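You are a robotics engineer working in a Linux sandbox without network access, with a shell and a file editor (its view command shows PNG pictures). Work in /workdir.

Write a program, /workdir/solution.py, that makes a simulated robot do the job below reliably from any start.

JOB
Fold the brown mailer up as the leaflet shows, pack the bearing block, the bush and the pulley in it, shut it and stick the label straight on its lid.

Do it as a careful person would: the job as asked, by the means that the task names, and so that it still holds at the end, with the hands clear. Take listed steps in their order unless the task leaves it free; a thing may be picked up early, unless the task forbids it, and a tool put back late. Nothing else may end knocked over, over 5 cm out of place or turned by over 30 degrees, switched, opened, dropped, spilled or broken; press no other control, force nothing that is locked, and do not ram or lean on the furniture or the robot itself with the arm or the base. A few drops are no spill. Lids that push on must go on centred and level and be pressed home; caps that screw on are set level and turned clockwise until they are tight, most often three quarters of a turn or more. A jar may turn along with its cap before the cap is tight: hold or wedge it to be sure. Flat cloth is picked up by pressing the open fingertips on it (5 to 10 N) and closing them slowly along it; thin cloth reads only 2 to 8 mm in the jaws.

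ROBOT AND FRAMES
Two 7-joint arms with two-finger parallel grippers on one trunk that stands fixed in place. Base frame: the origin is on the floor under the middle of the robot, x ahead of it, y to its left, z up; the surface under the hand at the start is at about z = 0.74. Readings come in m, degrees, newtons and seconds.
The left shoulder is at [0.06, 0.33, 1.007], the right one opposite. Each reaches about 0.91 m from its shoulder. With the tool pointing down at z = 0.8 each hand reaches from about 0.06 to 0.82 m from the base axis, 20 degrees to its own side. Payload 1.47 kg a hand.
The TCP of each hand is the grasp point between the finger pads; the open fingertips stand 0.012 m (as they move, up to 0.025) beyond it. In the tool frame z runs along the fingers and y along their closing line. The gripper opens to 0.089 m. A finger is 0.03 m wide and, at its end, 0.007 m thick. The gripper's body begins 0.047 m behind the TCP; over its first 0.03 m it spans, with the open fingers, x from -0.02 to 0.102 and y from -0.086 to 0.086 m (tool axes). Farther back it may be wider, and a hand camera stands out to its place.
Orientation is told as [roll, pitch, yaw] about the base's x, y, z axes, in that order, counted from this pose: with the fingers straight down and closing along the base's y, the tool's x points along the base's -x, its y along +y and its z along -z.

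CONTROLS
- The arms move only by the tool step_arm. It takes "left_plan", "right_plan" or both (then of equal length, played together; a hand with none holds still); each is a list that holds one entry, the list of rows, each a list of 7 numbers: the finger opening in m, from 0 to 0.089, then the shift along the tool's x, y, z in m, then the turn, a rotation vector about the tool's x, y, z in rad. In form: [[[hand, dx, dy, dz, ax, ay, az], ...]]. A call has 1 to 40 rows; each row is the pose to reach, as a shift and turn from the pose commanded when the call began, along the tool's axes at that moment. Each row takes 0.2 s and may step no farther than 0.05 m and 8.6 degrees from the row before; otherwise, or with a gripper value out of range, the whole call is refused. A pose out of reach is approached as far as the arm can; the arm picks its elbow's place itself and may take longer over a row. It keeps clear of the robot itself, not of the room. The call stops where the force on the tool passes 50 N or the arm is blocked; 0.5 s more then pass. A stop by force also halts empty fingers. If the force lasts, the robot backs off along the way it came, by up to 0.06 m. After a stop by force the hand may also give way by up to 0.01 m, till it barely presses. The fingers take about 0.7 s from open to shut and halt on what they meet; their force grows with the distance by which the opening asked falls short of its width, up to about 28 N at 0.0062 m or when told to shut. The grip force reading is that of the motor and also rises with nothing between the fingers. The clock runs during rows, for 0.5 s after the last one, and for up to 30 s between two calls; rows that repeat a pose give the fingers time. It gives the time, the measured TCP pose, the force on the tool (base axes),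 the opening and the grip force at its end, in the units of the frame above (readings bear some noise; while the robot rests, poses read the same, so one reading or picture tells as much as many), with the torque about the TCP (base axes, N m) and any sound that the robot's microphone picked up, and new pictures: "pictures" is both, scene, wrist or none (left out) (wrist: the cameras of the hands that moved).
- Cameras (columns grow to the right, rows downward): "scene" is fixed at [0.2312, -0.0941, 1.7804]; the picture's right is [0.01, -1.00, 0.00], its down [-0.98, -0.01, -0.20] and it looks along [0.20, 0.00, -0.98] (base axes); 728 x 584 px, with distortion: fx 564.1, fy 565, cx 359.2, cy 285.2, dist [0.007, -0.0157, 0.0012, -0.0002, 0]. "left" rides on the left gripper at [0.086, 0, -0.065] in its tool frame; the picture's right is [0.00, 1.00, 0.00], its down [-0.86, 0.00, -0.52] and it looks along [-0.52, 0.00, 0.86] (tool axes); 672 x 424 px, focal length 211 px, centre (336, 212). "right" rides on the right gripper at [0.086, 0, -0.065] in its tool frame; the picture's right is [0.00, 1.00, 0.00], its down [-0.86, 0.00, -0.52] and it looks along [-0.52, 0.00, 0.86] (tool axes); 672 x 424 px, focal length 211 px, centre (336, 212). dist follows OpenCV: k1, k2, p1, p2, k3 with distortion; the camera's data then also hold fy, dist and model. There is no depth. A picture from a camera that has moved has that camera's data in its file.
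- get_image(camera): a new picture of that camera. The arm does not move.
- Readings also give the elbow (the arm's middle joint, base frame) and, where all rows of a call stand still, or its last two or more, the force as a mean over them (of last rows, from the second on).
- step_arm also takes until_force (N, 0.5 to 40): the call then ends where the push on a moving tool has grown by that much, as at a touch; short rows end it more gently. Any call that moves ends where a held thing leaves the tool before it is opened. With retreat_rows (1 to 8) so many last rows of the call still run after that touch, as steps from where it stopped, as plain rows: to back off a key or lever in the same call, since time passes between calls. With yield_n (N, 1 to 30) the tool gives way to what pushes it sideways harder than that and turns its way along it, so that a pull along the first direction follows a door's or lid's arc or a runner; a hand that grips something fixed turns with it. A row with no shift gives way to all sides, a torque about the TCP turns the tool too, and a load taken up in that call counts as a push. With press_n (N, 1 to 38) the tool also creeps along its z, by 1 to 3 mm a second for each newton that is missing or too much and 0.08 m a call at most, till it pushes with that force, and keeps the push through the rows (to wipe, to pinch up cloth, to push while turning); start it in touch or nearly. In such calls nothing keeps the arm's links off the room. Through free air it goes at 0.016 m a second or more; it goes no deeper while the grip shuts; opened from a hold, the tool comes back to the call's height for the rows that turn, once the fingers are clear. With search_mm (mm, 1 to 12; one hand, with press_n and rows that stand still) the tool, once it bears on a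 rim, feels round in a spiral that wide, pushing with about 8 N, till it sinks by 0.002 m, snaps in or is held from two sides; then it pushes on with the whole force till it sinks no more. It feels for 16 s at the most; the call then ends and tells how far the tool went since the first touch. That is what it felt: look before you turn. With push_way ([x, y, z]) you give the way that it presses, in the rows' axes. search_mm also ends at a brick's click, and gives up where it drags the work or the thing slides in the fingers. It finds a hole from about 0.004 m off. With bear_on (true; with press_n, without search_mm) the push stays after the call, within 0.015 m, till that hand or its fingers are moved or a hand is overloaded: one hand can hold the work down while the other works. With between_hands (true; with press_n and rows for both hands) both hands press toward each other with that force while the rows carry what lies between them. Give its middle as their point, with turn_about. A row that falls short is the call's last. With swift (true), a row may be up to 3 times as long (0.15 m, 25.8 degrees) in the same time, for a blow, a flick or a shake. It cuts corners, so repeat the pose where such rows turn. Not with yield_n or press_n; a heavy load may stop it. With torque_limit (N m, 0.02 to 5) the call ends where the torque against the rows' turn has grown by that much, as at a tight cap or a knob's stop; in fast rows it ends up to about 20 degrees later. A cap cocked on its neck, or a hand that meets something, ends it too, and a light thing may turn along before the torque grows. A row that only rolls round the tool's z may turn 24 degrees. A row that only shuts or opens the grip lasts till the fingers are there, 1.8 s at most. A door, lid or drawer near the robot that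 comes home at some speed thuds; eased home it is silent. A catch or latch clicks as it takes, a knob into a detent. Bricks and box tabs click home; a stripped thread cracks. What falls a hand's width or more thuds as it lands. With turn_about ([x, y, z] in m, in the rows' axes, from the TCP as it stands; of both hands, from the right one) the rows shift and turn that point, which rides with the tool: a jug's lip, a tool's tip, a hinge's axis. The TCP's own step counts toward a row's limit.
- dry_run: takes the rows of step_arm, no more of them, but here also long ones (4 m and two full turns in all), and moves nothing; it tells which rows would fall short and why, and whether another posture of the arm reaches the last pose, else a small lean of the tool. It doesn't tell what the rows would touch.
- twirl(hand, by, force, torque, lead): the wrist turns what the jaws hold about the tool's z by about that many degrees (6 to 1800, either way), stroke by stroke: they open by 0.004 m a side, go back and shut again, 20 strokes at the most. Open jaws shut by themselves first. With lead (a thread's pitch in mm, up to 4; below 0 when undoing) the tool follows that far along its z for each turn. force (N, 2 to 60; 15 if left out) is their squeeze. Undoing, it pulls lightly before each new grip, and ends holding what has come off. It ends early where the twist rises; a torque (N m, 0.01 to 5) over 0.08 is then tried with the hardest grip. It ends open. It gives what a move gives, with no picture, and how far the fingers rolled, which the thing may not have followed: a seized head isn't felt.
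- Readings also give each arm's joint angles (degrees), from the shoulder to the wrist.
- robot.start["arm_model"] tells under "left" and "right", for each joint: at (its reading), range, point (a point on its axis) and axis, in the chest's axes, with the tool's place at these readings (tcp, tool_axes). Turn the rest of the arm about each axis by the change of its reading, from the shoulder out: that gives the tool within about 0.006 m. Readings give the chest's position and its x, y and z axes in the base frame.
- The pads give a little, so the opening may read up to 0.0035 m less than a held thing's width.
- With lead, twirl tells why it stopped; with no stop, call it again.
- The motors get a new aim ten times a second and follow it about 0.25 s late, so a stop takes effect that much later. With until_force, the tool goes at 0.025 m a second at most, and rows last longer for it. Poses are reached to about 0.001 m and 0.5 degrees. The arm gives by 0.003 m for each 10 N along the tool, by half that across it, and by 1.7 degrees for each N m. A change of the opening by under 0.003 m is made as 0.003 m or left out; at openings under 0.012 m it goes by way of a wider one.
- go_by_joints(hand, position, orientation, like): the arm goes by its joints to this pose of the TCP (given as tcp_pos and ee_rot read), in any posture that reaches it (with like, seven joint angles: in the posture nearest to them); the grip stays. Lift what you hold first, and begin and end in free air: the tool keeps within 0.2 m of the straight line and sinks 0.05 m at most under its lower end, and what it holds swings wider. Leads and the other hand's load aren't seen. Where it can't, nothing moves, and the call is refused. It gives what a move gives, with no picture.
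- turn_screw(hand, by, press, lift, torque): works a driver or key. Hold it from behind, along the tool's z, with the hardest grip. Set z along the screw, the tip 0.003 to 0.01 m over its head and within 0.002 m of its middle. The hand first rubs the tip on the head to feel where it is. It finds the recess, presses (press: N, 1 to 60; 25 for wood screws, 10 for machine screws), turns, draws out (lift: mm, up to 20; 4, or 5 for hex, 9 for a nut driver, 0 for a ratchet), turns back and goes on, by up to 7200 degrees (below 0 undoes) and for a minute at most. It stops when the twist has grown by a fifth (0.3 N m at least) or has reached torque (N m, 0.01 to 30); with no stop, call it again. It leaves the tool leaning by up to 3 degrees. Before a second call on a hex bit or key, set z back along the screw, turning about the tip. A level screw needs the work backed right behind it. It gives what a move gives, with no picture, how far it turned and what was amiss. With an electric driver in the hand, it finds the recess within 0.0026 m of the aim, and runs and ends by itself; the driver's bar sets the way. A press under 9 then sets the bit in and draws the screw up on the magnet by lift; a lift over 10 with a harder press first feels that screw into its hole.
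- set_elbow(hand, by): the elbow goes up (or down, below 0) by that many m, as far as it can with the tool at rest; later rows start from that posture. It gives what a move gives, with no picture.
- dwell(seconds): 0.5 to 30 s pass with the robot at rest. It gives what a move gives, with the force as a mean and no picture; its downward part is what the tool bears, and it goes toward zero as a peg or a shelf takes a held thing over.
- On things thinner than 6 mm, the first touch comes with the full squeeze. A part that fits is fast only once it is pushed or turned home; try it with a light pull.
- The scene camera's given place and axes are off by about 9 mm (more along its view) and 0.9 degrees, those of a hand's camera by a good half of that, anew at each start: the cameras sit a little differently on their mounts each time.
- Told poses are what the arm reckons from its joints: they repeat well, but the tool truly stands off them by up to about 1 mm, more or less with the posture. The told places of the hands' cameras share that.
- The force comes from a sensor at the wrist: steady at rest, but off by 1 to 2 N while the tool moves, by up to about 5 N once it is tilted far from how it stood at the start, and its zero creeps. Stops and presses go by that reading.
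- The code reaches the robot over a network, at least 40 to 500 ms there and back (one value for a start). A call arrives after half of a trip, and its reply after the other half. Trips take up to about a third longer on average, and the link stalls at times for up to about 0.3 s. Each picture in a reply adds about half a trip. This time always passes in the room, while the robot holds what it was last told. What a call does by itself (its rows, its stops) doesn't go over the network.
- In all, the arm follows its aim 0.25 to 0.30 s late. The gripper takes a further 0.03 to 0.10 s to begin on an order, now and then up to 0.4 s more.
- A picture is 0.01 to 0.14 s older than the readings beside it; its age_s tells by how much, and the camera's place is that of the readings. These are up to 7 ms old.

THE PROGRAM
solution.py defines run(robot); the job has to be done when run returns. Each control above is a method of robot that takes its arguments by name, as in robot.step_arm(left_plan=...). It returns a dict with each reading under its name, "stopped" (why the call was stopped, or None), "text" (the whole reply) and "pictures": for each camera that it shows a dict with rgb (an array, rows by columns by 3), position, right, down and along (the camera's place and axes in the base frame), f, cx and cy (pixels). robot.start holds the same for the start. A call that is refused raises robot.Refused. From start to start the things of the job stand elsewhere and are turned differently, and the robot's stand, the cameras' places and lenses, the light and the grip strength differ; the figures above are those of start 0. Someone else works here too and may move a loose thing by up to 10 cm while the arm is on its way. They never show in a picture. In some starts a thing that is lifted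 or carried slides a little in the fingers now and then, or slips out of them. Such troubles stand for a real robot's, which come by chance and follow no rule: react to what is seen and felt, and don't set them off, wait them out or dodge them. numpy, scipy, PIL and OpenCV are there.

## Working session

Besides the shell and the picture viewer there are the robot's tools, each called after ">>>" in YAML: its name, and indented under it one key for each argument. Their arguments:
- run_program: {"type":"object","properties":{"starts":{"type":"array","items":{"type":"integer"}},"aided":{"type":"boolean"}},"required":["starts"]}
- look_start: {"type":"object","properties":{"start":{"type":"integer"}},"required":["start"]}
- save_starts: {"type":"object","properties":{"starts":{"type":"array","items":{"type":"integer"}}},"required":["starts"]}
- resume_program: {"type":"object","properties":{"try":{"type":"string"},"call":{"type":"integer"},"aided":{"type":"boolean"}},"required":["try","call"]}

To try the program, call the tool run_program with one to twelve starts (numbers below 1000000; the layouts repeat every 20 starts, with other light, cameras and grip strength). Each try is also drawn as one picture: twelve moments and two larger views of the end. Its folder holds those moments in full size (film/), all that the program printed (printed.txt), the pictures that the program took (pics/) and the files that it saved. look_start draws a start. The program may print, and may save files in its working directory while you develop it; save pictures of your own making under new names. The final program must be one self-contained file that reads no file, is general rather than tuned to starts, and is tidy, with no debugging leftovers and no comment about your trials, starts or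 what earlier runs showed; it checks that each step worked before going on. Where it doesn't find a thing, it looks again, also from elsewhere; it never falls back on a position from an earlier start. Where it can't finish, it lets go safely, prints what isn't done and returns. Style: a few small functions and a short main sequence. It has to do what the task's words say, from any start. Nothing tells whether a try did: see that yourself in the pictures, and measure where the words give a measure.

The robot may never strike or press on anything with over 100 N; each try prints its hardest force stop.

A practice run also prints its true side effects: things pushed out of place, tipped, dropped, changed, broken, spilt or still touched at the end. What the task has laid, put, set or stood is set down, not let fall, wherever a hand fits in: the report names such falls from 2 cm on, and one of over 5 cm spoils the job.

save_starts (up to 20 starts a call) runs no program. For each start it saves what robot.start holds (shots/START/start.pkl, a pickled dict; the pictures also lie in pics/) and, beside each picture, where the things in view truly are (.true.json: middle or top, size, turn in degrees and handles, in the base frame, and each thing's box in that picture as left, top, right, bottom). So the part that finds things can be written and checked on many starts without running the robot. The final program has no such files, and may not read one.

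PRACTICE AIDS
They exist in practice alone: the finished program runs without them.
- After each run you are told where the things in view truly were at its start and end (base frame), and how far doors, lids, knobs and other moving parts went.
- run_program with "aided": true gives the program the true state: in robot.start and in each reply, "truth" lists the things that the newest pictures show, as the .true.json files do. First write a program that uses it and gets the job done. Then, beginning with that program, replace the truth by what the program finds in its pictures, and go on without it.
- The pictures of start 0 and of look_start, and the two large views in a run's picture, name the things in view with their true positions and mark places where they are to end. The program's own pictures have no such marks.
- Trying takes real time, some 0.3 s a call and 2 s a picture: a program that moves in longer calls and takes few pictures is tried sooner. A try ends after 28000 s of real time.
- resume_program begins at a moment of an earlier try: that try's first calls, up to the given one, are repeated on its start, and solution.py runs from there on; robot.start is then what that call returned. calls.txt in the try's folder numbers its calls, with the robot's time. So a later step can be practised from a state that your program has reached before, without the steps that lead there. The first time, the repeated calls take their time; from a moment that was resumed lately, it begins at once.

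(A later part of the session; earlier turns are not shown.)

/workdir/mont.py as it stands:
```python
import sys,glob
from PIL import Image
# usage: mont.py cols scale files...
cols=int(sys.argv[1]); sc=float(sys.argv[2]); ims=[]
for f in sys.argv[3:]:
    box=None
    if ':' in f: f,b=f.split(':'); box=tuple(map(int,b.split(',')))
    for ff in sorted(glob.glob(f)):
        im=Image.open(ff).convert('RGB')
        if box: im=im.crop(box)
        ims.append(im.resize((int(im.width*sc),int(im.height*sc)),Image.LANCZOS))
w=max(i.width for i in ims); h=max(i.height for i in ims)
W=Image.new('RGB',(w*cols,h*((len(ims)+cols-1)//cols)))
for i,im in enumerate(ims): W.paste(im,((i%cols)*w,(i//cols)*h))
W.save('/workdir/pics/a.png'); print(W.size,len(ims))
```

View /workdir/runs/142_start65/film.png

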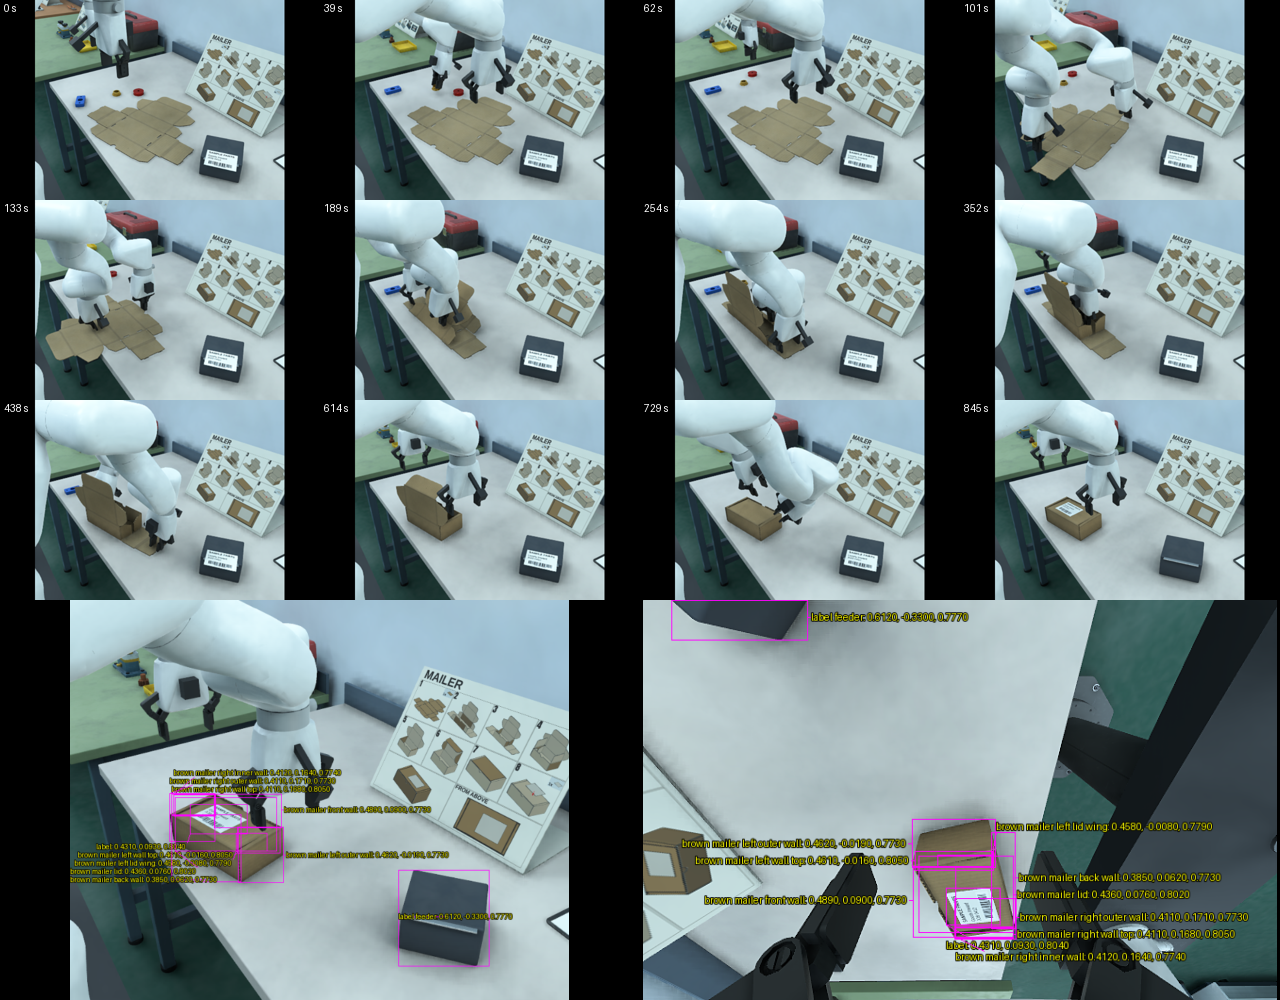

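>>> run_program:
  starts: [61,62,64,68,69,70,78]

```text
start 61: the program ran to its end; ended at 845 s after 393 calls; force stops 0; side effects: none; picture: runs/143_start61/film.png
truly, at the start (base frame, m): brown mailer middle [0.484, -0.053, 0.741], turned 29.0 degrees; bearing block middle [0.358, 0.299, 0.748], turned 106.0 degrees; brown mailer inside top [0.482, -0.049, 0.743], turned 29.0 degrees; bush middle [0.582, 0.371, 0.748], turned 116.0 degrees; pulley middle [0.556, 0.282, 0.748], turned 98.0 degrees; label middle [0.542, -0.422, 0.815], turned -76.0 degrees; brown mailer left wall top middle [0.34, -0.133, 0.741], turned to -0.0 degrees (shut 90.0, open 0.0); brown mailer left outer wall middle [0.37, -0.116, 0.741], turned to -0.0 degrees (shut 90.0, open 0.0); brown mailer left inner wall middle [0.31, -0.15, 0.741], turned to 0.0 degrees (shut 90.0, open 0.0); brown mailer left front ear middle [0.421, -0.184, 0.741], turned to -0.0 degrees (shut 90.0, open 0.0); brown mailer tuck flap middle [0.362, 0.165, 0.741], turned to -0.0 degrees (shut 90.0, open 0.0); brown mailer left back ear middle [0.339, -0.037, 0.741], turned to 0.0 degrees (shut 90.0, open 0.0); brown mailer right lid wing middle [0.497, 0.149, 0.741], turned to 0.0 degrees (shut 90.0, open 0.0); brown mailer lid middle [0.401, 0.095, 0.741], turned to -0.0 degrees (shut 90.0, open 0.0); brown mailer front wall middle [0.525, -0.127, 0.741], turned to 0.0 degrees (shut 90.0, open 0.0); brown mailer back wall middle [0.442, 0.022, 0.741], turned to -0.0 degrees (shut 90.0, open 0.0)
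truly, at the end (base frame, m): label middle [0.465, 0.012, 0.804], turned -89.0 degrees; brown mailer right wall top middle [0.463, 0.088, 0.805], turned to 86.9 degrees (shut 90.0, open 0.0); brown mailer left wall top middle [0.466, -0.103, 0.805], turned to 86.3 degrees (shut 90.0, open 0.0); brown mailer right outer wall middle [0.463, 0.091, 0.773], turned to 89.6 degrees (shut 90.0, open 0.0); brown mailer left outer wall middle [0.466, -0.106, 0.773], turned to 89.6 degrees (shut 90.0, open 0.0); brown mailer right lid wing middle [0.462, 0.079, 0.779], turned to 91.7 degrees (shut 90.0, open 0.0); brown mailer left lid wing middle [0.465, -0.094, 0.779], turned to 91.5 degrees (shut 90.0, open 0.0); brown mailer right inner wall middle [0.463, 0.084, 0.774], turned to 92.5 degrees (shut 90.0, open 0.0); brown mailer left inner wall middle [0.466, -0.099, 0.774], turned to 93.0 degrees (shut 90.0, open 0.0); brown mailer lid middle [0.464, -0.007, 0.802], turned to 91.4 degrees (shut 90.0, open 0.0); brown mailer front wall middle [0.519, -0.006, 0.773], turned to 89.2 degrees (shut 90.0, open 0.0); brown mailer back wall middle [0.411, -0.008, 0.773], turned to 91.1 degrees (shut 90.0, open 0.0); label feeder middle [0.591, -0.41, 0.777], turned -76.0 degrees; leaflet middle [0.878, 0.047, 0.873], turned -86.0 degrees
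truly, parts that move: brown mailer left wall top turns from 90 (shut) to 0 (open) degrees: -0 at the start, -0.6 to 91.3 on the way, 86.3 at the end; brown mailer left outer wall turns from 90 (shut) to 0 (open) degrees: -0 at the start, -0.5 to 90.4 on the way, 89.6 at the end; brown mailer left inner wall turns from 90 (shut) to 0 (open) degrees: 0 at the start, 0 to 135.3 on the way, 93 at the end; brown mailer left front ear turns from 90 (shut) to 0 (open) degrees: -0 at the start, -9.1 to 161.9 on the way, 89.5 at the end; brown mailer tuck flap turns from 90 (shut) to 0 (open) degrees: -0 at the start, -0 to 118.6 on the way, 88.2 at the end; brown mailer left back ear turns from 90 (shut) to 0 (open) degrees: 0 at the start, -21 to 167 on the way, 89.5 at the end; brown mailer right lid wing turns from 90 (shut) to 0 (open) degrees: 0 at the start, 0 to 172 on the way, 91.7 at the end; brown mailer lid turns from 90 (shut) to 0 (open) degrees: -0 at the start, -7.1 to 91.4 on the way, 91.4 at the end
The mailer is folded, packed, shut and labelled.

start 62: the program ran to its end; ended at 889 s after 406 calls; force stops 0; side effects: none; picture: runs/143_start62/film.png
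truly, at the start (base frame, m): brown mailer middle [0.572, 0.009, 0.741], turned 157.0 degrees; bearing block middle [0.687, 0.416, 0.748], turned 42.0 degrees; brown mailer inside top [0.571, 0.005, 0.743], turned 157.0 degrees; bush middle [0.48, 0.245, 0.748], turned -42.0 degrees; pulley middle [0.708, 0.242, 0.748], turned -138.0 degrees; label middle [0.603, -0.288, 0.815], turned -111.0 degrees; brown mailer right lid wing middle [0.405, -0.106, 0.741], turned to 0.0 degrees (shut 90.0, open 0.0); brown mailer lid middle [0.507, -0.148, 0.741], turned to -0.0 degrees (shut 90.0, open 0.0); brown mailer right back ear middle [0.43, -0.024, 0.741], turned to 0.0 degrees (shut 90.0, open 0.0); brown mailer back wall middle [0.539, -0.071, 0.741], turned to -0.0 degrees (shut 90.0, open 0.0); brown mailer tuck flap middle [0.476, -0.222, 0.741], turned to -0.0 degrees (shut 90.0, open 0.0); brown mailer right outer wall middle [0.452, 0.058, 0.741], turned to -0.0 degrees (shut 90.0, open 0.0); brown mailer right wall top middle [0.42, 0.072, 0.741], turned to 0.0 degrees (shut 90.0, open 0.0); brown mailer left lid wing middle [0.609, -0.19, 0.741], turned to 0.0 degrees (shut 90.0, open 0.0); brown mailer right inner wall middle [0.388, 0.085, 0.741], turned to 0.0 degrees (shut 90.0, open 0.0); brown mailer left back ear middle [0.65, -0.115, 0.741], turned to 0.0 degrees (shut 90.0, open 0.0)
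truly, at the end (base frame, m): label middle [0.46, 0.11, 0.804], turned -82.0 degrees; brown mailer left wall top middle [0.47, -0.004, 0.805], turned to 85.4 degrees (shut 90.0, open 0.0); brown mailer right wall top middle [0.451, 0.185, 0.805], turned to 86.7 degrees (shut 90.0, open 0.0); brown mailer left outer wall middle [0.47, -0.007, 0.773], turned to 89.6 degrees (shut 90.0, open 0.0); brown mailer right outer wall middle [0.451, 0.189, 0.773], turned to 89.6 degrees (shut 90.0, open 0.0); brown mailer left lid wing middle [0.468, 0.005, 0.779], turned to 91.7 degrees (shut 90.0, open 0.0); brown mailer left inner wall middle [0.47, 0.0, 0.774], turned to 93.9 degrees (shut 90.0, open 0.0); brown mailer right lid wing middle [0.451, 0.176, 0.779], turned to 91.7 degrees (shut 90.0, open 0.0); brown mailer right inner wall middle [0.451, 0.182, 0.774], turned to 92.7 degrees (shut 90.0, open 0.0); brown mailer lid middle [0.46, 0.091, 0.802], turned to 91.3 degrees (shut 90.0, open 0.0); brown mailer front wall middle [0.515, 0.096, 0.773], turned to 89.2 degrees (shut 90.0, open 0.0); brown mailer back wall middle [0.407, 0.085, 0.773], turned to 91.2 degrees (shut 90.0, open 0.0); label feeder middle [0.65, -0.306, 0.777], turned -111.0 degrees
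truly, parts that move: brown mailer right lid wing turns from 90 (shut) to 0 (open) degrees: 0 at the start, 0 to 172 on the way, 91.7 at the end; brown mailer lid turns from 90 (shut) to 0 (open) degrees: -0 at the start, -7.5 to 91.4 on the way, 91.3 at the end; brown mailer right back ear turns from 90 (shut) to 0 (open) degrees: 0 at the start, -22.7 to 166.5 on the way, 89.5 at the end; brown mailer back wall turns from 90 (shut) to 0 (open) degrees: -0 at the start, -0 to 145.9 on the way, 91.2 at the end; brown mailer tuck flap turns from 90 (shut) to 0 (open) degrees: -0 at the start, -0 to 116.1 on the way, 88.3 at the end; brown mailer right outer wall turns from 90 (shut) to 0 (open) degrees: -0 at the start, -0 to 90.4 on the way, 89.6 at the end; brown mailer right wall top turns from 90 (shut) to 0 (open) degrees: 0 at the start, -0.4 to 88.5 on the way, 86.7 at the end; brown mailer left lid wing turns from 90 (shut) to 0 (open) degrees: 0 at the start, -9.6 to 172 on the way, 91.7 at the end
The mailer is folded, packed, shut and labelled.

start 64: the program ran to its end; ended at 1278 s after 530 calls; force stops 1, the hardest at 56 N; side effects: ship label is still touched; picture: runs/143_start64/film.png
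truly, at the start (base frame, m): brown mailer middle [0.404, 0.135, 0.741], turned -104.0 degrees; bearing block middle [0.618, 0.259, 0.748], turned -12.0 degrees; brown mailer inside top [0.407, 0.134, 0.743], turned -104.0 degrees; bush middle [0.514, 0.471, 0.748], turned -173.0 degrees; pulley middle [0.353, 0.366, 0.748], turned 162.0 degrees; label middle [0.559, -0.231, 0.815], turned -73.0 degrees; brown mailer right back ear middle [0.457, -0.001, 0.741], turned to 0.0 degrees (shut 90.0, open 0.0); brown mailer right lid wing middle [0.542, -0.013, 0.741], turned to 0.0 degrees (shut 90.0, open 0.0); brown mailer right outer wall middle [0.373, 0.008, 0.741], turned to -0.0 degrees (shut 90.0, open 0.0); brown mailer back wall middle [0.487, 0.114, 0.741], turned to -0.0 degrees (shut 90.0, open 0.0); brown mailer right wall top middle [0.364, -0.026, 0.741], turned to 0.0 degrees (shut 90.0, open 0.0); brown mailer right inner wall middle [0.356, -0.059, 0.741], turned to 0.0 degrees (shut 90.0, open 0.0); brown mailer lid middle [0.568, 0.094, 0.741], turned to -0.0 degrees (shut 90.0, open 0.0); brown mailer right front ear middle [0.294, 0.039, 0.741], turned to -0.0 degrees (shut 90.0, open 0.0); brown mailer left inner wall middle [0.451, 0.328, 0.741], turned to 0.0 degrees (shut 90.0, open 0.0); brown mailer left wall top middle [0.443, 0.295, 0.741], turned to 0.0 degrees (shut 90.0, open 0.0)
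truly, at the end (base frame, m): label middle [0.529, 0.33, 0.91], turned -19.0 degrees; label feeder middle [0.607, -0.217, 0.777], turned -73.0 degrees; brown mailer back wall middle [0.567, 0.167, 0.773], turned to 91.2 degrees (shut 90.0, open 0.0); brown mailer front wall middle [0.6, 0.064, 0.773], turned to 89.2 degrees (shut 90.0, open 0.0); brown mailer tuck flap middle [0.599, 0.067, 0.773], turned to 88.7 degrees (shut 90.0, open 0.0); brown mailer left wall top middle [0.492, 0.087, 0.805], turned to 83.5 degrees (shut 90.0, open 0.0); brown mailer right wall top middle [0.674, 0.145, 0.805], turned to 86.2 degrees (shut 90.0, open 0.0); brown mailer lid middle [0.583, 0.116, 0.803], turned to 90.9 degrees (shut 90.0, open 0.0); brown mailer left lid wing middle [0.5, 0.09, 0.779], turned to 91.4 degrees (shut 90.0, open 0.0); brown mailer left inner wall middle [0.496, 0.088, 0.774], turned to 95.8 degrees (shut 90.0, open 0.0); brown mailer left outer wall middle [0.489, 0.086, 0.773], turned to 89.6 degrees (shut 90.0, open 0.0); brown mailer right inner wall middle [0.67, 0.144, 0.774], turned to 93.2 degrees (shut 90.0, open 0.0); brown mailer right outer wall middle [0.677, 0.146, 0.773], turned to 89.6 degrees (shut 90.0, open 0.0); leaflet middle [0.902, 0.172, 0.873], turned -101.0 degrees
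truly, parts that move: brown mailer right back ear turns from 90 (shut) to 0 (open) degrees: 0 at the start, -17.7 to 163.9 on the way, 89.5 at the end; brown mailer right lid wing turns from 90 (shut) to 0 (open) degrees: 0 at the start, 0 to 172 on the way, 92.1 at the end; brown mailer right outer wall turns from 90 (shut) to 0 (open) degrees: -0 at the start, -0.1 to 90.5 on the way, 89.6 at the end; brown mailer back wall turns from 90 (shut) to 0 (open) degrees: -0 at the start, -0 to 144 on the way, 91.2 at the end; brown mailer right wall top turns from 90 (shut) to 0 (open) degrees: 0 at the start, -0.5 to 88.5 on the way, 86.2 at the end; brown mailer right inner wall turns from 90 (shut) to 0 (open) degrees: 0 at the start, 0 to 143.9 on the way, 93.2 at the end; brown mailer lid turns from 90 (shut) to 0 (open) degrees: -0 at the start, -7.3 to 90.9 on the way, 90.9 at the end; brown mailer right front ear turns from 90 (shut) to 0 (open) degrees: -0 at the start, -1.1 to 163.4 on the way, 89.5 at the end
lock a side wall: the arm was stopped: stopped in row 9 (left hand): the force on the tool passed its limit at 56 N (the readings are from after the stop); the commanded pose is now the measured one
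lock a side wall: the tabs did not click
lay the label on the lid: the label is not in the fingers
lay the label on the lid: the label is not where it was seen
lay the label on the lid: the label is not where it was seen
lay the label on the lid: the label is not where it was seen
Gave up: could not lay the label on the lid. Not done: stick the label on.

start 68: the program ran to its end; ended at 824 s after 415 calls; force stops 0; side effects: none; picture: runs/143_start68/film.png
truly, at the start (base frame, m): brown mailer middle [0.448, -0.14, 0.741], turned -103.0 degrees; bearing block middle [0.615, 0.338, 0.748], turned 77.0 degrees; brown mailer inside top [0.452, -0.141, 0.743], turned -103.0 degrees; bush middle [0.685, 0.202, 0.748], turned -19.0 degrees; pulley middle [0.569, 0.095, 0.748], turned -25.0 degrees; label middle [0.522, -0.477, 0.815], turned -80.0 degrees; brown mailer right outer wall middle [0.418, -0.267, 0.741], turned to -0.0 degrees (shut 90.0, open 0.0); brown mailer right wall top middle [0.41, -0.301, 0.741], turned to 0.0 degrees (shut 90.0, open 0.0); brown mailer right back ear middle [0.503, -0.275, 0.741], turned to 0.0 degrees (shut 90.0, open 0.0); brown mailer right front ear middle [0.339, -0.237, 0.741], turned to -0.0 degrees (shut 90.0, open 0.0); brown mailer right inner wall middle [0.402, -0.334, 0.741], turned to 0.0 degrees (shut 90.0, open 0.0); brown mailer back wall middle [0.531, -0.16, 0.741], turned to -0.0 degrees (shut 90.0, open 0.0); brown mailer front wall middle [0.365, -0.121, 0.741], turned to 0.0 degrees (shut 90.0, open 0.0); brown mailer right lid wing middle [0.588, -0.286, 0.741], turned to 0.0 degrees (shut 90.0, open 0.0); brown mailer left front ear middle [0.393, -0.005, 0.741], turned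 to -0.0 degrees (shut 90.0, open 0.0); brown mailer lid middle [0.613, -0.179, 0.741], turned to -0.0 degrees (shut 90.0, open 0.0)
truly, at the end (base frame, m): label middle [0.459, 0.011, 0.804], turned -94.0 degrees; brown mailer right wall top middle [0.463, 0.086, 0.805], turned to 85.8 degrees (shut 90.0, open 0.0); brown mailer left wall top middle [0.447, -0.104, 0.805], turned to 86.2 degrees (shut 90.0, open 0.0); brown mailer right outer wall middle [0.464, 0.089, 0.773], turned to 89.6 degrees (shut 90.0, open 0.0); brown mailer left outer wall middle [0.447, -0.107, 0.773], turned to 89.6 degrees (shut 90.0, open 0.0); brown mailer right lid wing middle [0.462, 0.077, 0.779], turned to 91.3 degrees (shut 90.0, open 0.0); brown mailer left lid wing middle [0.447, -0.095, 0.779], turned to 90.9 degrees (shut 90.0, open 0.0); brown mailer right inner wall middle [0.463, 0.082, 0.774], turned to 93.5 degrees (shut 90.0, open 0.0); brown mailer left inner wall middle [0.447, -0.1, 0.774], turned to 93.2 degrees (shut 90.0, open 0.0); brown mailer lid middle [0.455, -0.009, 0.802], turned to 91.3 degrees (shut 90.0, open 0.0); brown mailer front wall middle [0.509, -0.014, 0.773], turned to 89.2 degrees (shut 90.0, open 0.0); brown mailer back wall middle [0.402, -0.004, 0.773], turned to 91.2 degrees (shut 90.0, open 0.0); label feeder middle [0.571, -0.468, 0.777], turned -80.0 degrees; leaflet middle [0.885, -0.175, 0.873], turned -102.0 degrees
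truly, parts that move: brown mailer right outer wall turns from 90 (shut) to 0 (open) degrees: -0 at the start, -1.7 to 90.4 on the way, 89.6 at the end; brown mailer right wall top turns from 90 (shut) to 0 (open) degrees: 0 at the start, -0.5 to 88.1 on the way, 85.8 at the end; brown mailer right back ear turns from 90 (shut) to 0 (open) degrees: 0 at the start, -22 to 163.8 on the way, 89.5 at the end; brown mailer right front ear turns from 90 (shut) to 0 (open) degrees: -0 at the start, -0.9 to 163.5 on the way, 89.5 at the end; brown mailer right inner wall turns from 90 (shut) to 0 (open) degrees: 0 at the start, 0 to 130.7 on the way, 93.5 at the end; brown mailer back wall turns from 90 (shut) to 0 (open) degrees: -0 at the start, -0 to 145.6 on the way, 91.2 at the end; brown mailer front wall turns from 90 (shut) to 0 (open) degrees: 0 at the start, 0 to 141.5 on the way, 89.2 at the end; brown mailer right lid wing turns from 90 (shut) to 0 (open) degrees: 0 at the start, 0 to 172 on the way, 91.3 at the end
The mailer is folded, packed, shut and labelled.

start 69: the program ran to its end; ended at 494 s after 198 calls; force stops 0; side effects: none; picture: runs/143_start69/film.png
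truly, at the start (base frame, m): brown mailer middle [0.481, -0.018, 0.741], turned 7.0 degrees; bearing block middle [0.335, 0.265, 0.748], turned -49.0 degrees; brown mailer inside top [0.48, -0.014, 0.743], turned 7.0 degrees; bush middle [0.349, 0.419, 0.748], turned -90.0 degrees; pulley middle [0.576, 0.288, 0.748], turned -41.0 degrees; label middle [0.31, -0.226, 0.815], turned -118.0 degrees; brown mailer front wall middle [0.491, -0.102, 0.741], turned to 0.0 degrees (shut 90.0, open 0.0); brown mailer left front ear middle [0.373, -0.115, 0.741], turned to -0.0 degrees (shut 90.0, open 0.0); brown mailer left outer wall middle [0.352, -0.033, 0.741], turned to -0.0 degrees (shut 90.0, open 0.0); label feeder middle [0.354, -0.25, 0.777], turned -118.0 degrees; brown mailer left wall top middle [0.317, -0.037, 0.741], turned to 0.0 degrees (shut 90.0, open 0.0); brown mailer tuck flap middle [0.451, 0.23, 0.741], turned to -0.0 degrees (shut 90.0, open 0.0); brown mailer right front ear middle [0.609, -0.087, 0.741], turned to -0.0 degrees (shut 90.0, open 0.0); brown mailer back wall middle [0.47, 0.067, 0.741], turned to -0.0 degrees (shut 90.0, open 0.0); brown mailer left back ear middle [0.353, 0.052, 0.741], turned to 0.0 degrees (shut 90.0, open 0.0); brown mailer right outer wall middle [0.61, -0.002, 0.741], turned to -0.0 degrees (shut 90.0, open 0.0)
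truly, at the end (base frame, m): brown mailer middle [0.362, 0.127, 0.741], turned 117.0 degrees; bearing block middle [0.305, 0.51, 0.748], turned 0.0 degrees; brown mailer inside top [0.359, 0.125, 0.743], turned 117.0 degrees; bush middle [0.409, 0.51, 0.748], turned -60.0 degrees; pulley middle [0.584, 0.509, 0.748], turned -43.0 degrees; label middle [0.31, -0.226, 0.815], turned -118.0 degrees; brown mailer left lid wing middle [0.349, -0.004, 0.856], turned to 1.3 degrees (shut 90.0, open 0.0); brown mailer left back ear middle [0.361, -0.007, 0.771], turned to -9.4 degrees (shut 90.0, open 0.0); brown mailer right front ear middle [0.36, 0.259, 0.771], turned to -5.1 degrees (shut 90.0, open 0.0); brown mailer tuck flap middle [0.287, 0.088, 0.935], turned to -0.0 degrees (shut 90.0, open 0.0); brown mailer left inner wall middle [0.453, -0.05, 0.742], turned to 0.4 degrees (shut 90.0, open 0.0); brown mailer left wall top middle [0.438, -0.02, 0.742], turned to -0.5 degrees (shut 90.0, open 0.0); brown mailer left front ear middle [0.469, 0.048, 0.771], turned to -5.1 degrees (shut 90.0, open 0.0); brown mailer left outer wall middle [0.422, 0.011, 0.742], turned to 0.1 degrees (shut 90.0, open 0.0); brown mailer lid middle [0.298, 0.094, 0.855], turned to 0.5 degrees (shut 90.0, open 0.0); brown mailer right lid wing middle [0.248, 0.192, 0.856], turned to 0.4 degrees (shut 90.0, open 0.0)
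truly, parts that move: brown mailer front wall turns from 90 (shut) to 0 (open) degrees: 0 at the start, 0 to 143.7 on the way, 85.7 at the end; brown mailer left front ear turns from 90 (shut) to 0 (open) degrees: -0 at the start, -16.3 to -0 on the way, -5.1 at the end; brown mailer left outer wall turns from 90 (shut) to 0 (open) degrees: -0 at the start, -0 to 0.6 on the way, 0.1 at the end; brown mailer left wall top turns from 90 (shut) to 0 (open) degrees: 0 at the start, -0.6 to 0.1 on the way, -0.5 at the end; brown mailer tuck flap turns from 90 (shut) to 0 (open) degrees: -0 at the start, -0 to -0 on the way, -0 at the end; brown mailer right front ear turns from 90 (shut) to 0 (open) degrees: -0 at the start, -16.3 to -0 on the way, -5.1 at the end; brown mailer back wall turns from 90 (shut) to 0 (open) degrees: -0 at the start, -0 to 145.5 on the way, 80.5 at the end; brown mailer left back ear turns from 90 (shut) to 0 (open) degrees: 0 at the start, -21.7 to 0.2 on the way, -9.4 at the end
fold the ears in: a pose is out of reach
fold the ears in: a pose is out of reach
fold the ears in: a pose is out of reach
fold the ears in: a pose is out of reach
fold the ears in: a pose is out of reach
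Gave up: could not fold the ears in. Not done: fold the mailer, pack the parts, shut the lid, stick the label on.

start 70: the program ran to its end; ended at 942 s after 441 calls; force stops 0; side effects: none; picture: runs/143_start70/film.png
truly, at the start (base frame, m): brown mailer middle [0.51, -0.021, 0.741], turned -50.0 degrees; bearing block middle [0.502, 0.297, 0.748], turned 163.0 degrees; brown mailer inside top [0.513, -0.019, 0.743], turned -50.0 degrees; bush middle [0.575, 0.398, 0.748], turned 177.0 degrees; pulley middle [0.629, 0.259, 0.748], turned 34.0 degrees; label middle [0.432, -0.435, 0.815], turned -96.0 degrees; brown mailer left inner wall middle [0.383, 0.132, 0.741], turned to 0.0 degrees (shut 90.0, open 0.0); brown mailer front wall middle [0.444, -0.075, 0.741], turned to 0.0 degrees (shut 90.0, open 0.0); brown mailer left wall top middle [0.405, 0.106, 0.741], turned to 0.0 degrees (shut 90.0, open 0.0); brown mailer right front ear middle [0.521, -0.166, 0.741], turned to -0.0 degrees (shut 90.0, open 0.0); brown mailer right outer wall middle [0.593, -0.121, 0.741], turned to -0.0 degrees (shut 90.0, open 0.0); brown mailer left back ear middle [0.499, 0.124, 0.741], turned to 0.0 degrees (shut 90.0, open 0.0); brown mailer left outer wall middle [0.427, 0.079, 0.741], turned to -0.0 degrees (shut 90.0, open 0.0); brown mailer right wall top middle [0.615, -0.148, 0.741], turned to 0.0 degrees (shut 90.0, open 0.0); brown mailer left lid wing middle [0.57, 0.172, 0.741], turned to 0.0 degrees (shut 90.0, open 0.0); brown mailer back wall middle [0.576, 0.034, 0.741], turned to -0.0 degrees (shut 90.0, open 0.0)
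truly, at the end (base frame, m): label middle [0.459, 0.01, 0.804], turned -94.0 degrees; brown mailer right wall top middle [0.462, 0.086, 0.805], turned to 87.5 degrees (shut 90.0, open 0.0); brown mailer left wall top middle [0.449, -0.104, 0.804], turned to 90.7 degrees (shut 90.0, open 0.0); brown mailer right outer wall middle [0.462, 0.09, 0.773], turned to 89.6 degrees (shut 90.0, open 0.0); brown mailer left outer wall middle [0.449, -0.107, 0.773], turned to 89.6 degrees (shut 90.0, open 0.0); brown mailer right lid wing middle [0.46, 0.077, 0.779], turned to 91.8 degrees (shut 90.0, open 0.0); brown mailer right inner wall middle [0.462, 0.082, 0.774], turned to 91.8 degrees (shut 90.0, open 0.0); brown mailer left lid wing middle [0.449, -0.095, 0.779], turned to 91.4 degrees (shut 90.0, open 0.0); brown mailer left inner wall middle [0.45, -0.1, 0.773], turned to 88.6 degrees (shut 90.0, open 0.0); brown mailer lid middle [0.455, -0.009, 0.802], turned to 91.3 degrees (shut 90.0, open 0.0); brown mailer front wall middle [0.51, -0.012, 0.773], turned to 89.2 degrees (shut 90.0, open 0.0); brown mailer tuck flap middle [0.507, -0.012, 0.772], turned to 88.2 degrees (shut 90.0, open 0.0); brown mailer back wall middle [0.402, -0.005, 0.773], turned to 91.2 degrees (shut 90.0, open 0.0); label feeder middle [0.482, -0.441, 0.777], turned -96.0 degrees
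truly, parts that move: brown mailer left inner wall turns from 90 (shut) to 0 (open) degrees: 0 at the start, 0 to 107.9 on the way, 88.6 at the end; brown mailer front wall turns from 90 (shut) to 0 (open) degrees: 0 at the start, 0 to 140.5 on the way, 89.2 at the end; brown mailer left wall top turns from 90 (shut) to 0 (open) degrees: 0 at the start, -0.7 to 98.1 on the way, 90.7 at the end; brown mailer right front ear turns from 90 (shut) to 0 (open) degrees: -0 at the start, -1 to 163.7 on the way, 89.5 at the end; brown mailer right outer wall turns from 90 (shut) to 0 (open) degrees: -0 at the start, -0 to 90.4 on the way, 89.6 at the end; brown mailer left back ear turns from 90 (shut) to 0 (open) degrees: 0 at the start, -23 to 165.6 on the way, 89.5 at the end; brown mailer left outer wall turns from 90 (shut) to 0 (open) degrees: -0 at the start, -0.8 to 90 on the way, 89.6 at the end; brown mailer right wall top turns from 90 (shut) to 0 (open) degrees: 0 at the start, -0.1 to 90.9 on the way, 87.5 at the end
pack the bearing block: it slipped out
The mailer is folded, packed, shut and labelled.

start 78: the program ran to its end; ended at 942 s after 418 calls; force stops 0; side effects: none; picture: runs/143_start78/film.png
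truly, at the start (base frame, m): brown mailer middle [0.49, -0.035, 0.741], turned -7.0 degrees; bearing block middle [0.387, 0.312, 0.748], turned -57.0 degrees; brown mailer inside top [0.49, -0.031, 0.743], turned -7.0 degrees; bush middle [0.37, 0.204, 0.748], turned 98.0 degrees; pulley middle [0.563, 0.298, 0.748], turned 87.0 degrees; label middle [0.507, -0.349, 0.815], turned -120.0 degrees; brown mailer tuck flap middle [0.52, 0.212, 0.741], turned to -0.0 degrees (shut 90.0, open 0.0); brown mailer lid middle [0.51, 0.133, 0.741], turned to -0.0 degrees (shut 90.0, open 0.0); brown mailer left lid wing middle [0.401, 0.146, 0.741], turned to 0.0 degrees (shut 90.0, open 0.0); brown mailer front wall middle [0.479, -0.12, 0.741], turned to 0.0 degrees (shut 90.0, open 0.0); brown mailer right lid wing middle [0.62, 0.119, 0.741], turned to 0.0 degrees (shut 90.0, open 0.0); brown mailer left front ear middle [0.362, -0.104, 0.741], turned to -0.0 degrees (shut 90.0, open 0.0); brown mailer back wall middle [0.5, 0.05, 0.741], turned to -0.0 degrees (shut 90.0, open 0.0); brown mailer left back ear middle [0.382, 0.063, 0.741], turned to 0.0 degrees (shut 90.0, open 0.0); brown mailer left outer wall middle [0.361, -0.02, 0.741], turned to -0.0 degrees (shut 90.0, open 0.0); brown mailer right front ear middle [0.597, -0.133, 0.741], turned to -0.0 degrees (shut 90.0, open 0.0)
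truly, at the end (base frame, m): label middle [0.461, 0.06, 0.804], turned -84.0 degrees; brown mailer left wall top middle [0.47, -0.054, 0.805], turned to 86.4 degrees (shut 90.0, open 0.0); brown mailer right wall top middle [0.454, 0.135, 0.805], turned to 86.3 degrees (shut 90.0, open 0.0); brown mailer left outer wall middle [0.47, -0.058, 0.773], turned to 89.6 degrees (shut 90.0, open 0.0); brown mailer right outer wall middle [0.453, 0.139, 0.773], turned to 89.6 degrees (shut 90.0, open 0.0); brown mailer left lid wing middle [0.468, -0.046, 0.779], turned to 91.9 degrees (shut 90.0, open 0.0); brown mailer left inner wall middle [0.469, -0.051, 0.774], turned to 92.9 degrees (shut 90.0, open 0.0); brown mailer right lid wing middle [0.453, 0.126, 0.779], turned to 92.1 degrees (shut 90.0, open 0.0); brown mailer right inner wall middle [0.454, 0.132, 0.774], turned to 93.1 degrees (shut 90.0, open 0.0); brown mailer lid middle [0.461, 0.04, 0.802], turned to 91.3 degrees (shut 90.0, open 0.0); brown mailer front wall middle [0.516, 0.045, 0.773], turned to 89.2 degrees (shut 90.0, open 0.0); brown mailer back wall middle [0.409, 0.036, 0.773], turned to 91.2 degrees (shut 90.0, open 0.0); label feeder middle [0.55, -0.374, 0.777], turned -120.0 degrees; leaflet middle [0.894, -0.067, 0.873], turned -92.0 degrees
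truly, parts that move: brown mailer tuck flap turns from 90 (shut) to 0 (open) degrees: -0 at the start, -0 to 118.8 on the way, 88.3 at the end; brown mailer lid turns from 90 (shut) to 0 (open) degrees: -0 at the start, -7.2 to 91.4 on the way, 91.3 at the end; brown mailer left lid wing turns from 90 (shut) to 0 (open) degrees: 0 at the start, -9.2 to 172 on the way, 91.9 at the end; brown mailer front wall turns from 90 (shut) to 0 (open) degrees: 0 at the start, 0 to 140.4 on the way, 89.2 at the end; brown mailer right lid wing turns from 90 (shut) to 0 (open) degrees: 0 at the start, 0 to 172 on the way, 92.1 at the end; brown mailer left front ear turns from 90 (shut) to 0 (open) degrees: -0 at the start, -8.3 to 161.9 on the way, 89.5 at the end; brown mailer back wall turns from 90 (shut) to 0 (open) degrees: -0 at the start, -0 to 145.8 on the way, 91.2 at the end; brown mailer left back ear turns from 90 (shut) to 0 (open) degrees: 0 at the start, -22.4 to 165.1 on the way, 89.5 at the end
The mailer is folded, packed, shut and labelled.
```

View /workdir/runs/143_start69/film.png

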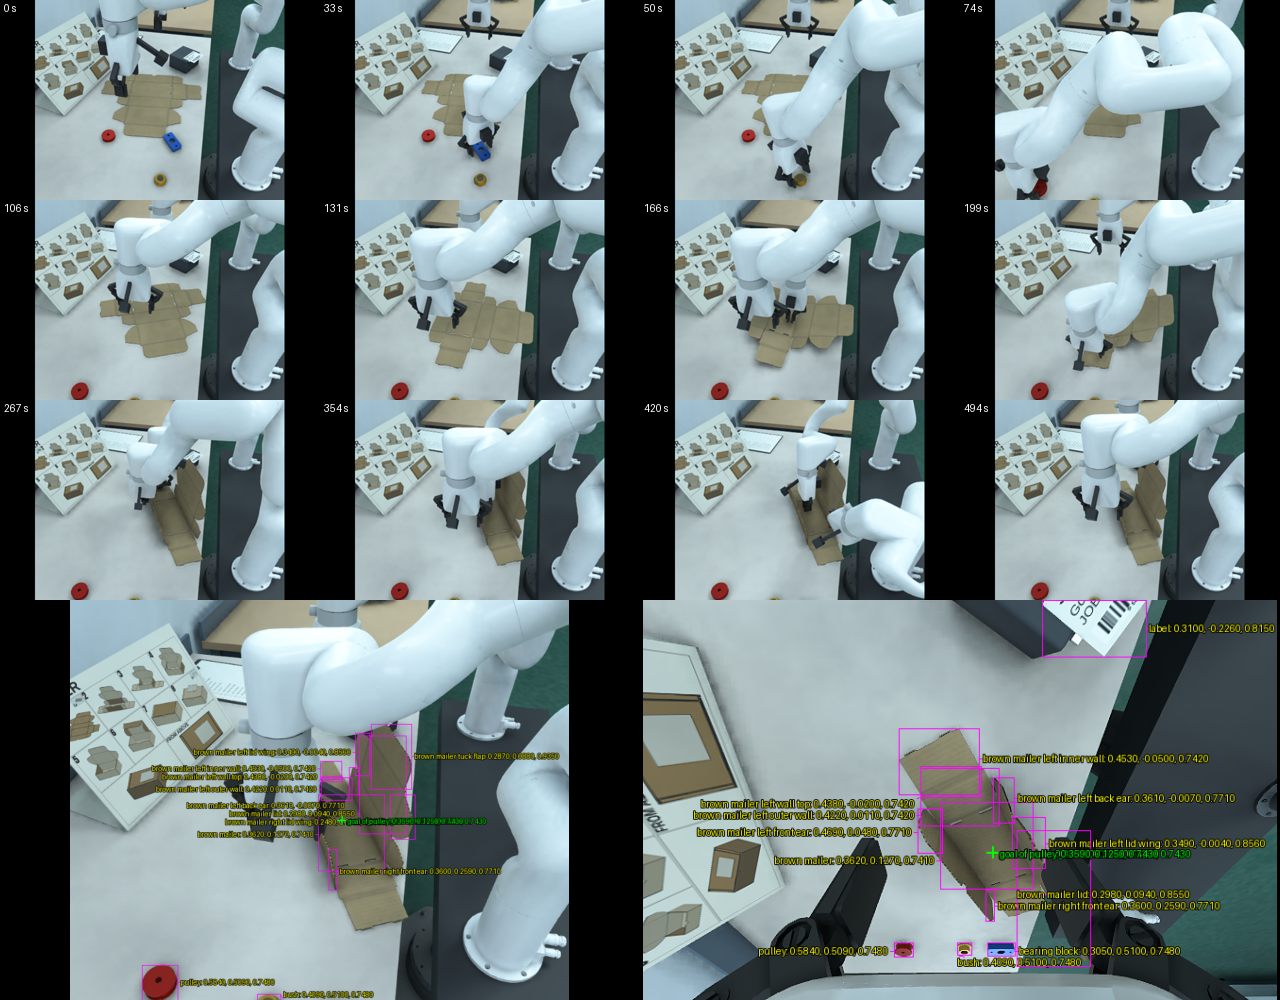

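View /workdir/runs/143_start64/film.png

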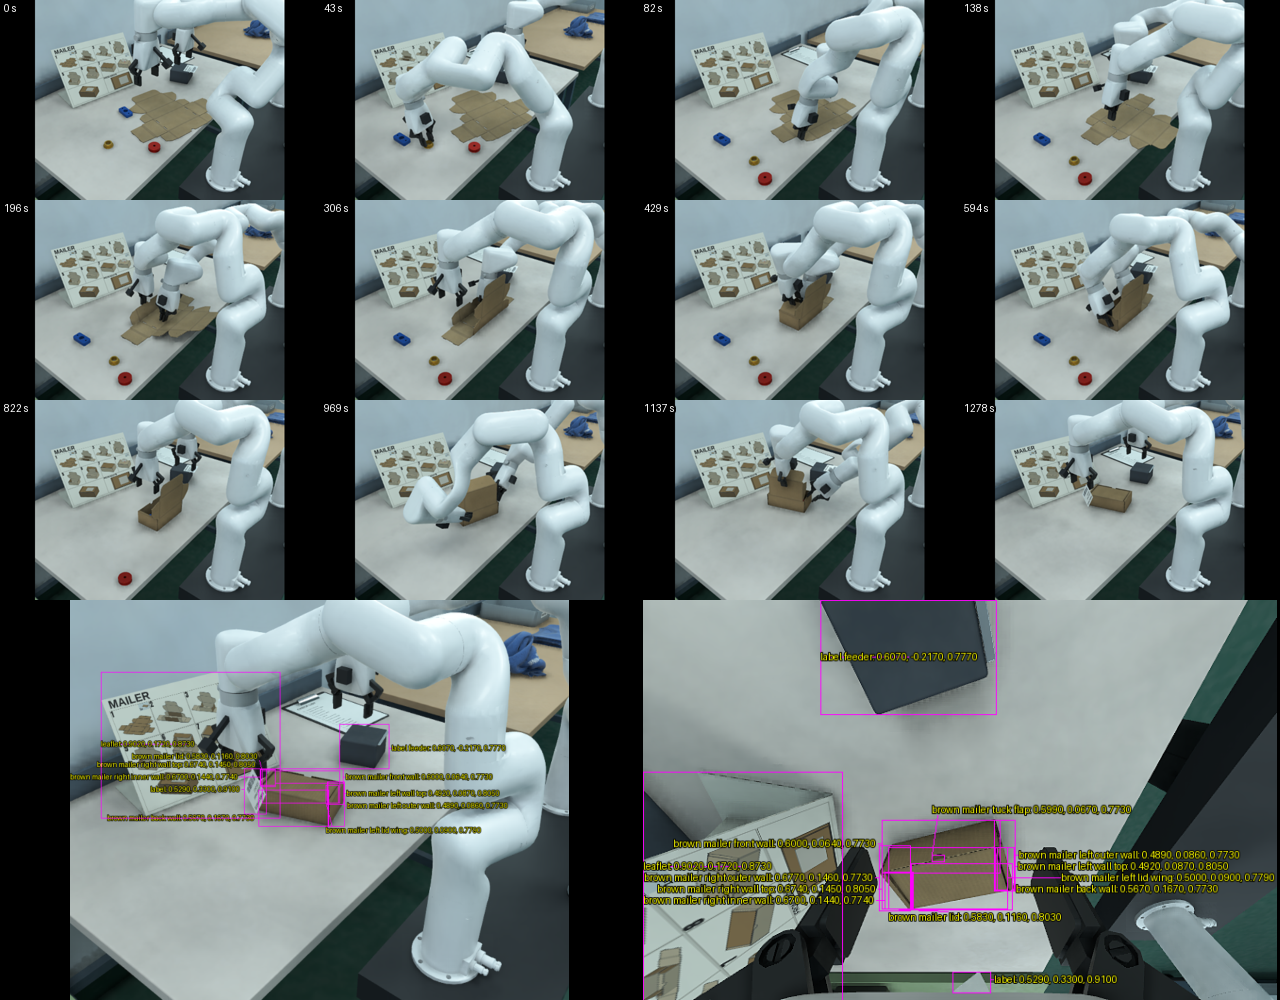

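```bash
cd /workdir && cat > t31.py <<'E'
import sys,glob,re
d=sys.argv[1]; a,b=float(sys.argv[2]),float(sys.argv[3])
print(' '.join('%s@%s%s'%(l.split()[0],l.split()[1],{'step_arm':'','get_image':'G','dwell':'D','go_by_joints':'J'}[l.split()[3]]) for l in open(d+'/calls.txt') if a<=float(l.split()[1])<=b))
E
python3 t31.py runs/143_start69 165 330; ls runs/143_start69/pics | grep png | tr '\n' ' '; echo; python3 t31.py runs/143_start64 930 1160; ls runs/143_start64/pics | grep png | tail -42 | tr '\n' ' '
```

```text
79@166.4 80@167.7 81@170.3 82@171.8 83@172.2G 84@175.3 85@178.4 86@180.3 87@182.1 88@183.6 89@186.2 90@187.5 91@190.1 92@192.4 93@194.9 94@195.2G 95@195.8G 96@198.9 97@200.3 98@202.6 99@204.3 100@204.6G 101@214.1 102@235.0D 103@240.2 104@241.8 105@243.3 106@245.2 107@245.6G 108@246.1G 109@249.3 110@251.4 111@254.3 112@256.4 113@257.8 114@258.2G 115@267.3 116@288.1D 117@293.4 118@294.8 119@296.2 120@297.9 121@298.2G 122@298.7G 123@302.2 124@303.5 125@305.8 126@306.1G 127@315.1
000_left.png 000_right.png 000_scene.png 003_left.png 004_right.png 006_left.png 007_right.png 010_left.png 015_left.png 017_left.png 031_left.png 045_left.png 059_left.png 060_right.png 063_left.png 064_right.png 069_left.png 070_right.png 073_left.png 074_right.png 079_left.png 081_right.png 087_left.png 105_left.png 118_left.png 119_right.png 125_right.png 134_left.png 135_right.png 142_left.png 151_left.png 152_right.png 157_left.png 165_left.png 166_right.png 172_left.png 179_left.png 180_right.png 185_left.png 192_left.png 193_right.png 198_left.png 205_left.png 206_right.png 212_left.png 218_left.png 219_right.png 225_left.png 231_left.png 232_right.png 
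394@935.6 395@936.0G 396@936.5G 397@941.5 398@941.8G 399@945.8 400@950.4 401@952.8 402@953.1G 403@961.0 404@966.5 405@969.1 406@970.8 407@977.1 408@981.6J 409@982.0G 410@982.5G 411@987.9 412@988.2G 413@992.4 414@996.2 415@998.6 416@998.9G 417@1007.2 418@1012.6 419@1015.3 420@1017.1 421@1024.4 422@1024.7G 423@1025.2G 424@1030.9 425@1031.3G 426@1035.8 427@1039.8 428@1042.3 429@1042.6G 430@1050.7 431@1056.3 432@1058.9 433@1060.5 434@1067.5 435@1067.8G 436@1068.2G 437@1074.4 438@1074.7G 439@1079.7 440@1083.1 441@1085.5 442@1085.8G 443@1094.3 444@1099.9 445@1102.7 446@1104.3 447@1111.8 448@1114.0J 449@1114.3G 450@1114.7G 451@1120.8 452@1121.1G 453@1126.2 454@1129.8 455@1132.2 456@1132.5G 457@1136.9 458@1140.3 459@1143.6 460@1145.8 461@1148.8 462@1150.6 463@1152.3 464@1153.9 465@1157.1 466@1158.9J 467@1159.2G 468@1159.7G
477_left.png 481_left.png 487_left.png 488_right.png 490_left.png 495_left.png 502_left.png 503_right.png 505_left.png 509_left.png 521_left.png 522_right.png 524_right.png 527_left.png 535_right.png 536_right.png 539_left.png 540_right.png 541_left.png 542_right.png 544_right.png 547_left.png 549_left.png 550_right.png 551_left.png 552_right.png 554_right.png 556_right.png 558_right.png 561_left.png 563_left.png 564_right.png 565_left.png 566_right.png 568_right.png 570_right.png 572_right.png 576_left.png 579_left.png 580_right.png 581_left.png 582_right.png 
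```

```bash
cd /workdir && python3 - <<'E'
import glob
for d in ('runs/143_start69','runs/143_start64'):
    g=[l.split()[0] for l in open(d+'/calls.txt') if 'get_image' in l]
    p=sorted(f.split('/')[-1][:-4] for f in glob.glob(d+'/pics/*.png') if '/000' not in f)
    print(len(g),len(p)); z=list(zip(g,p))
    print(' '.join(f'{a}:{b}' for a,b in z if (75<int(a)<130 if '69' in d else 380<int(a)<470)))
E
python3 mont.py 3 0.62 runs/143_start69/pics/{105_left,118_left,119_right,125_right,134_left,135_right,142_left,151_left,152_right}.png
```

```text
47 47
83:105_left 94:118_left 95:119_right 100:125_right 107:134_left 108:135_right 114:142_left 121:151_left 122:152_right 126:157_left
132 132
382:431_left 383:432_right 385:434_right 389:438_right 395:445_left 396:446_right 398:448_right 402:452_left 409:460_left 410:461_right 412:463_left 416:467_left 422:474_left 423:475_right 425:477_left 429:481_left 435:487_left 436:488_right 438:490_left 442:495_left 449:502_left 450:503_right 452:505_left 456:509_left 467:521_left 468:522_right
(1248, 786) 9
```

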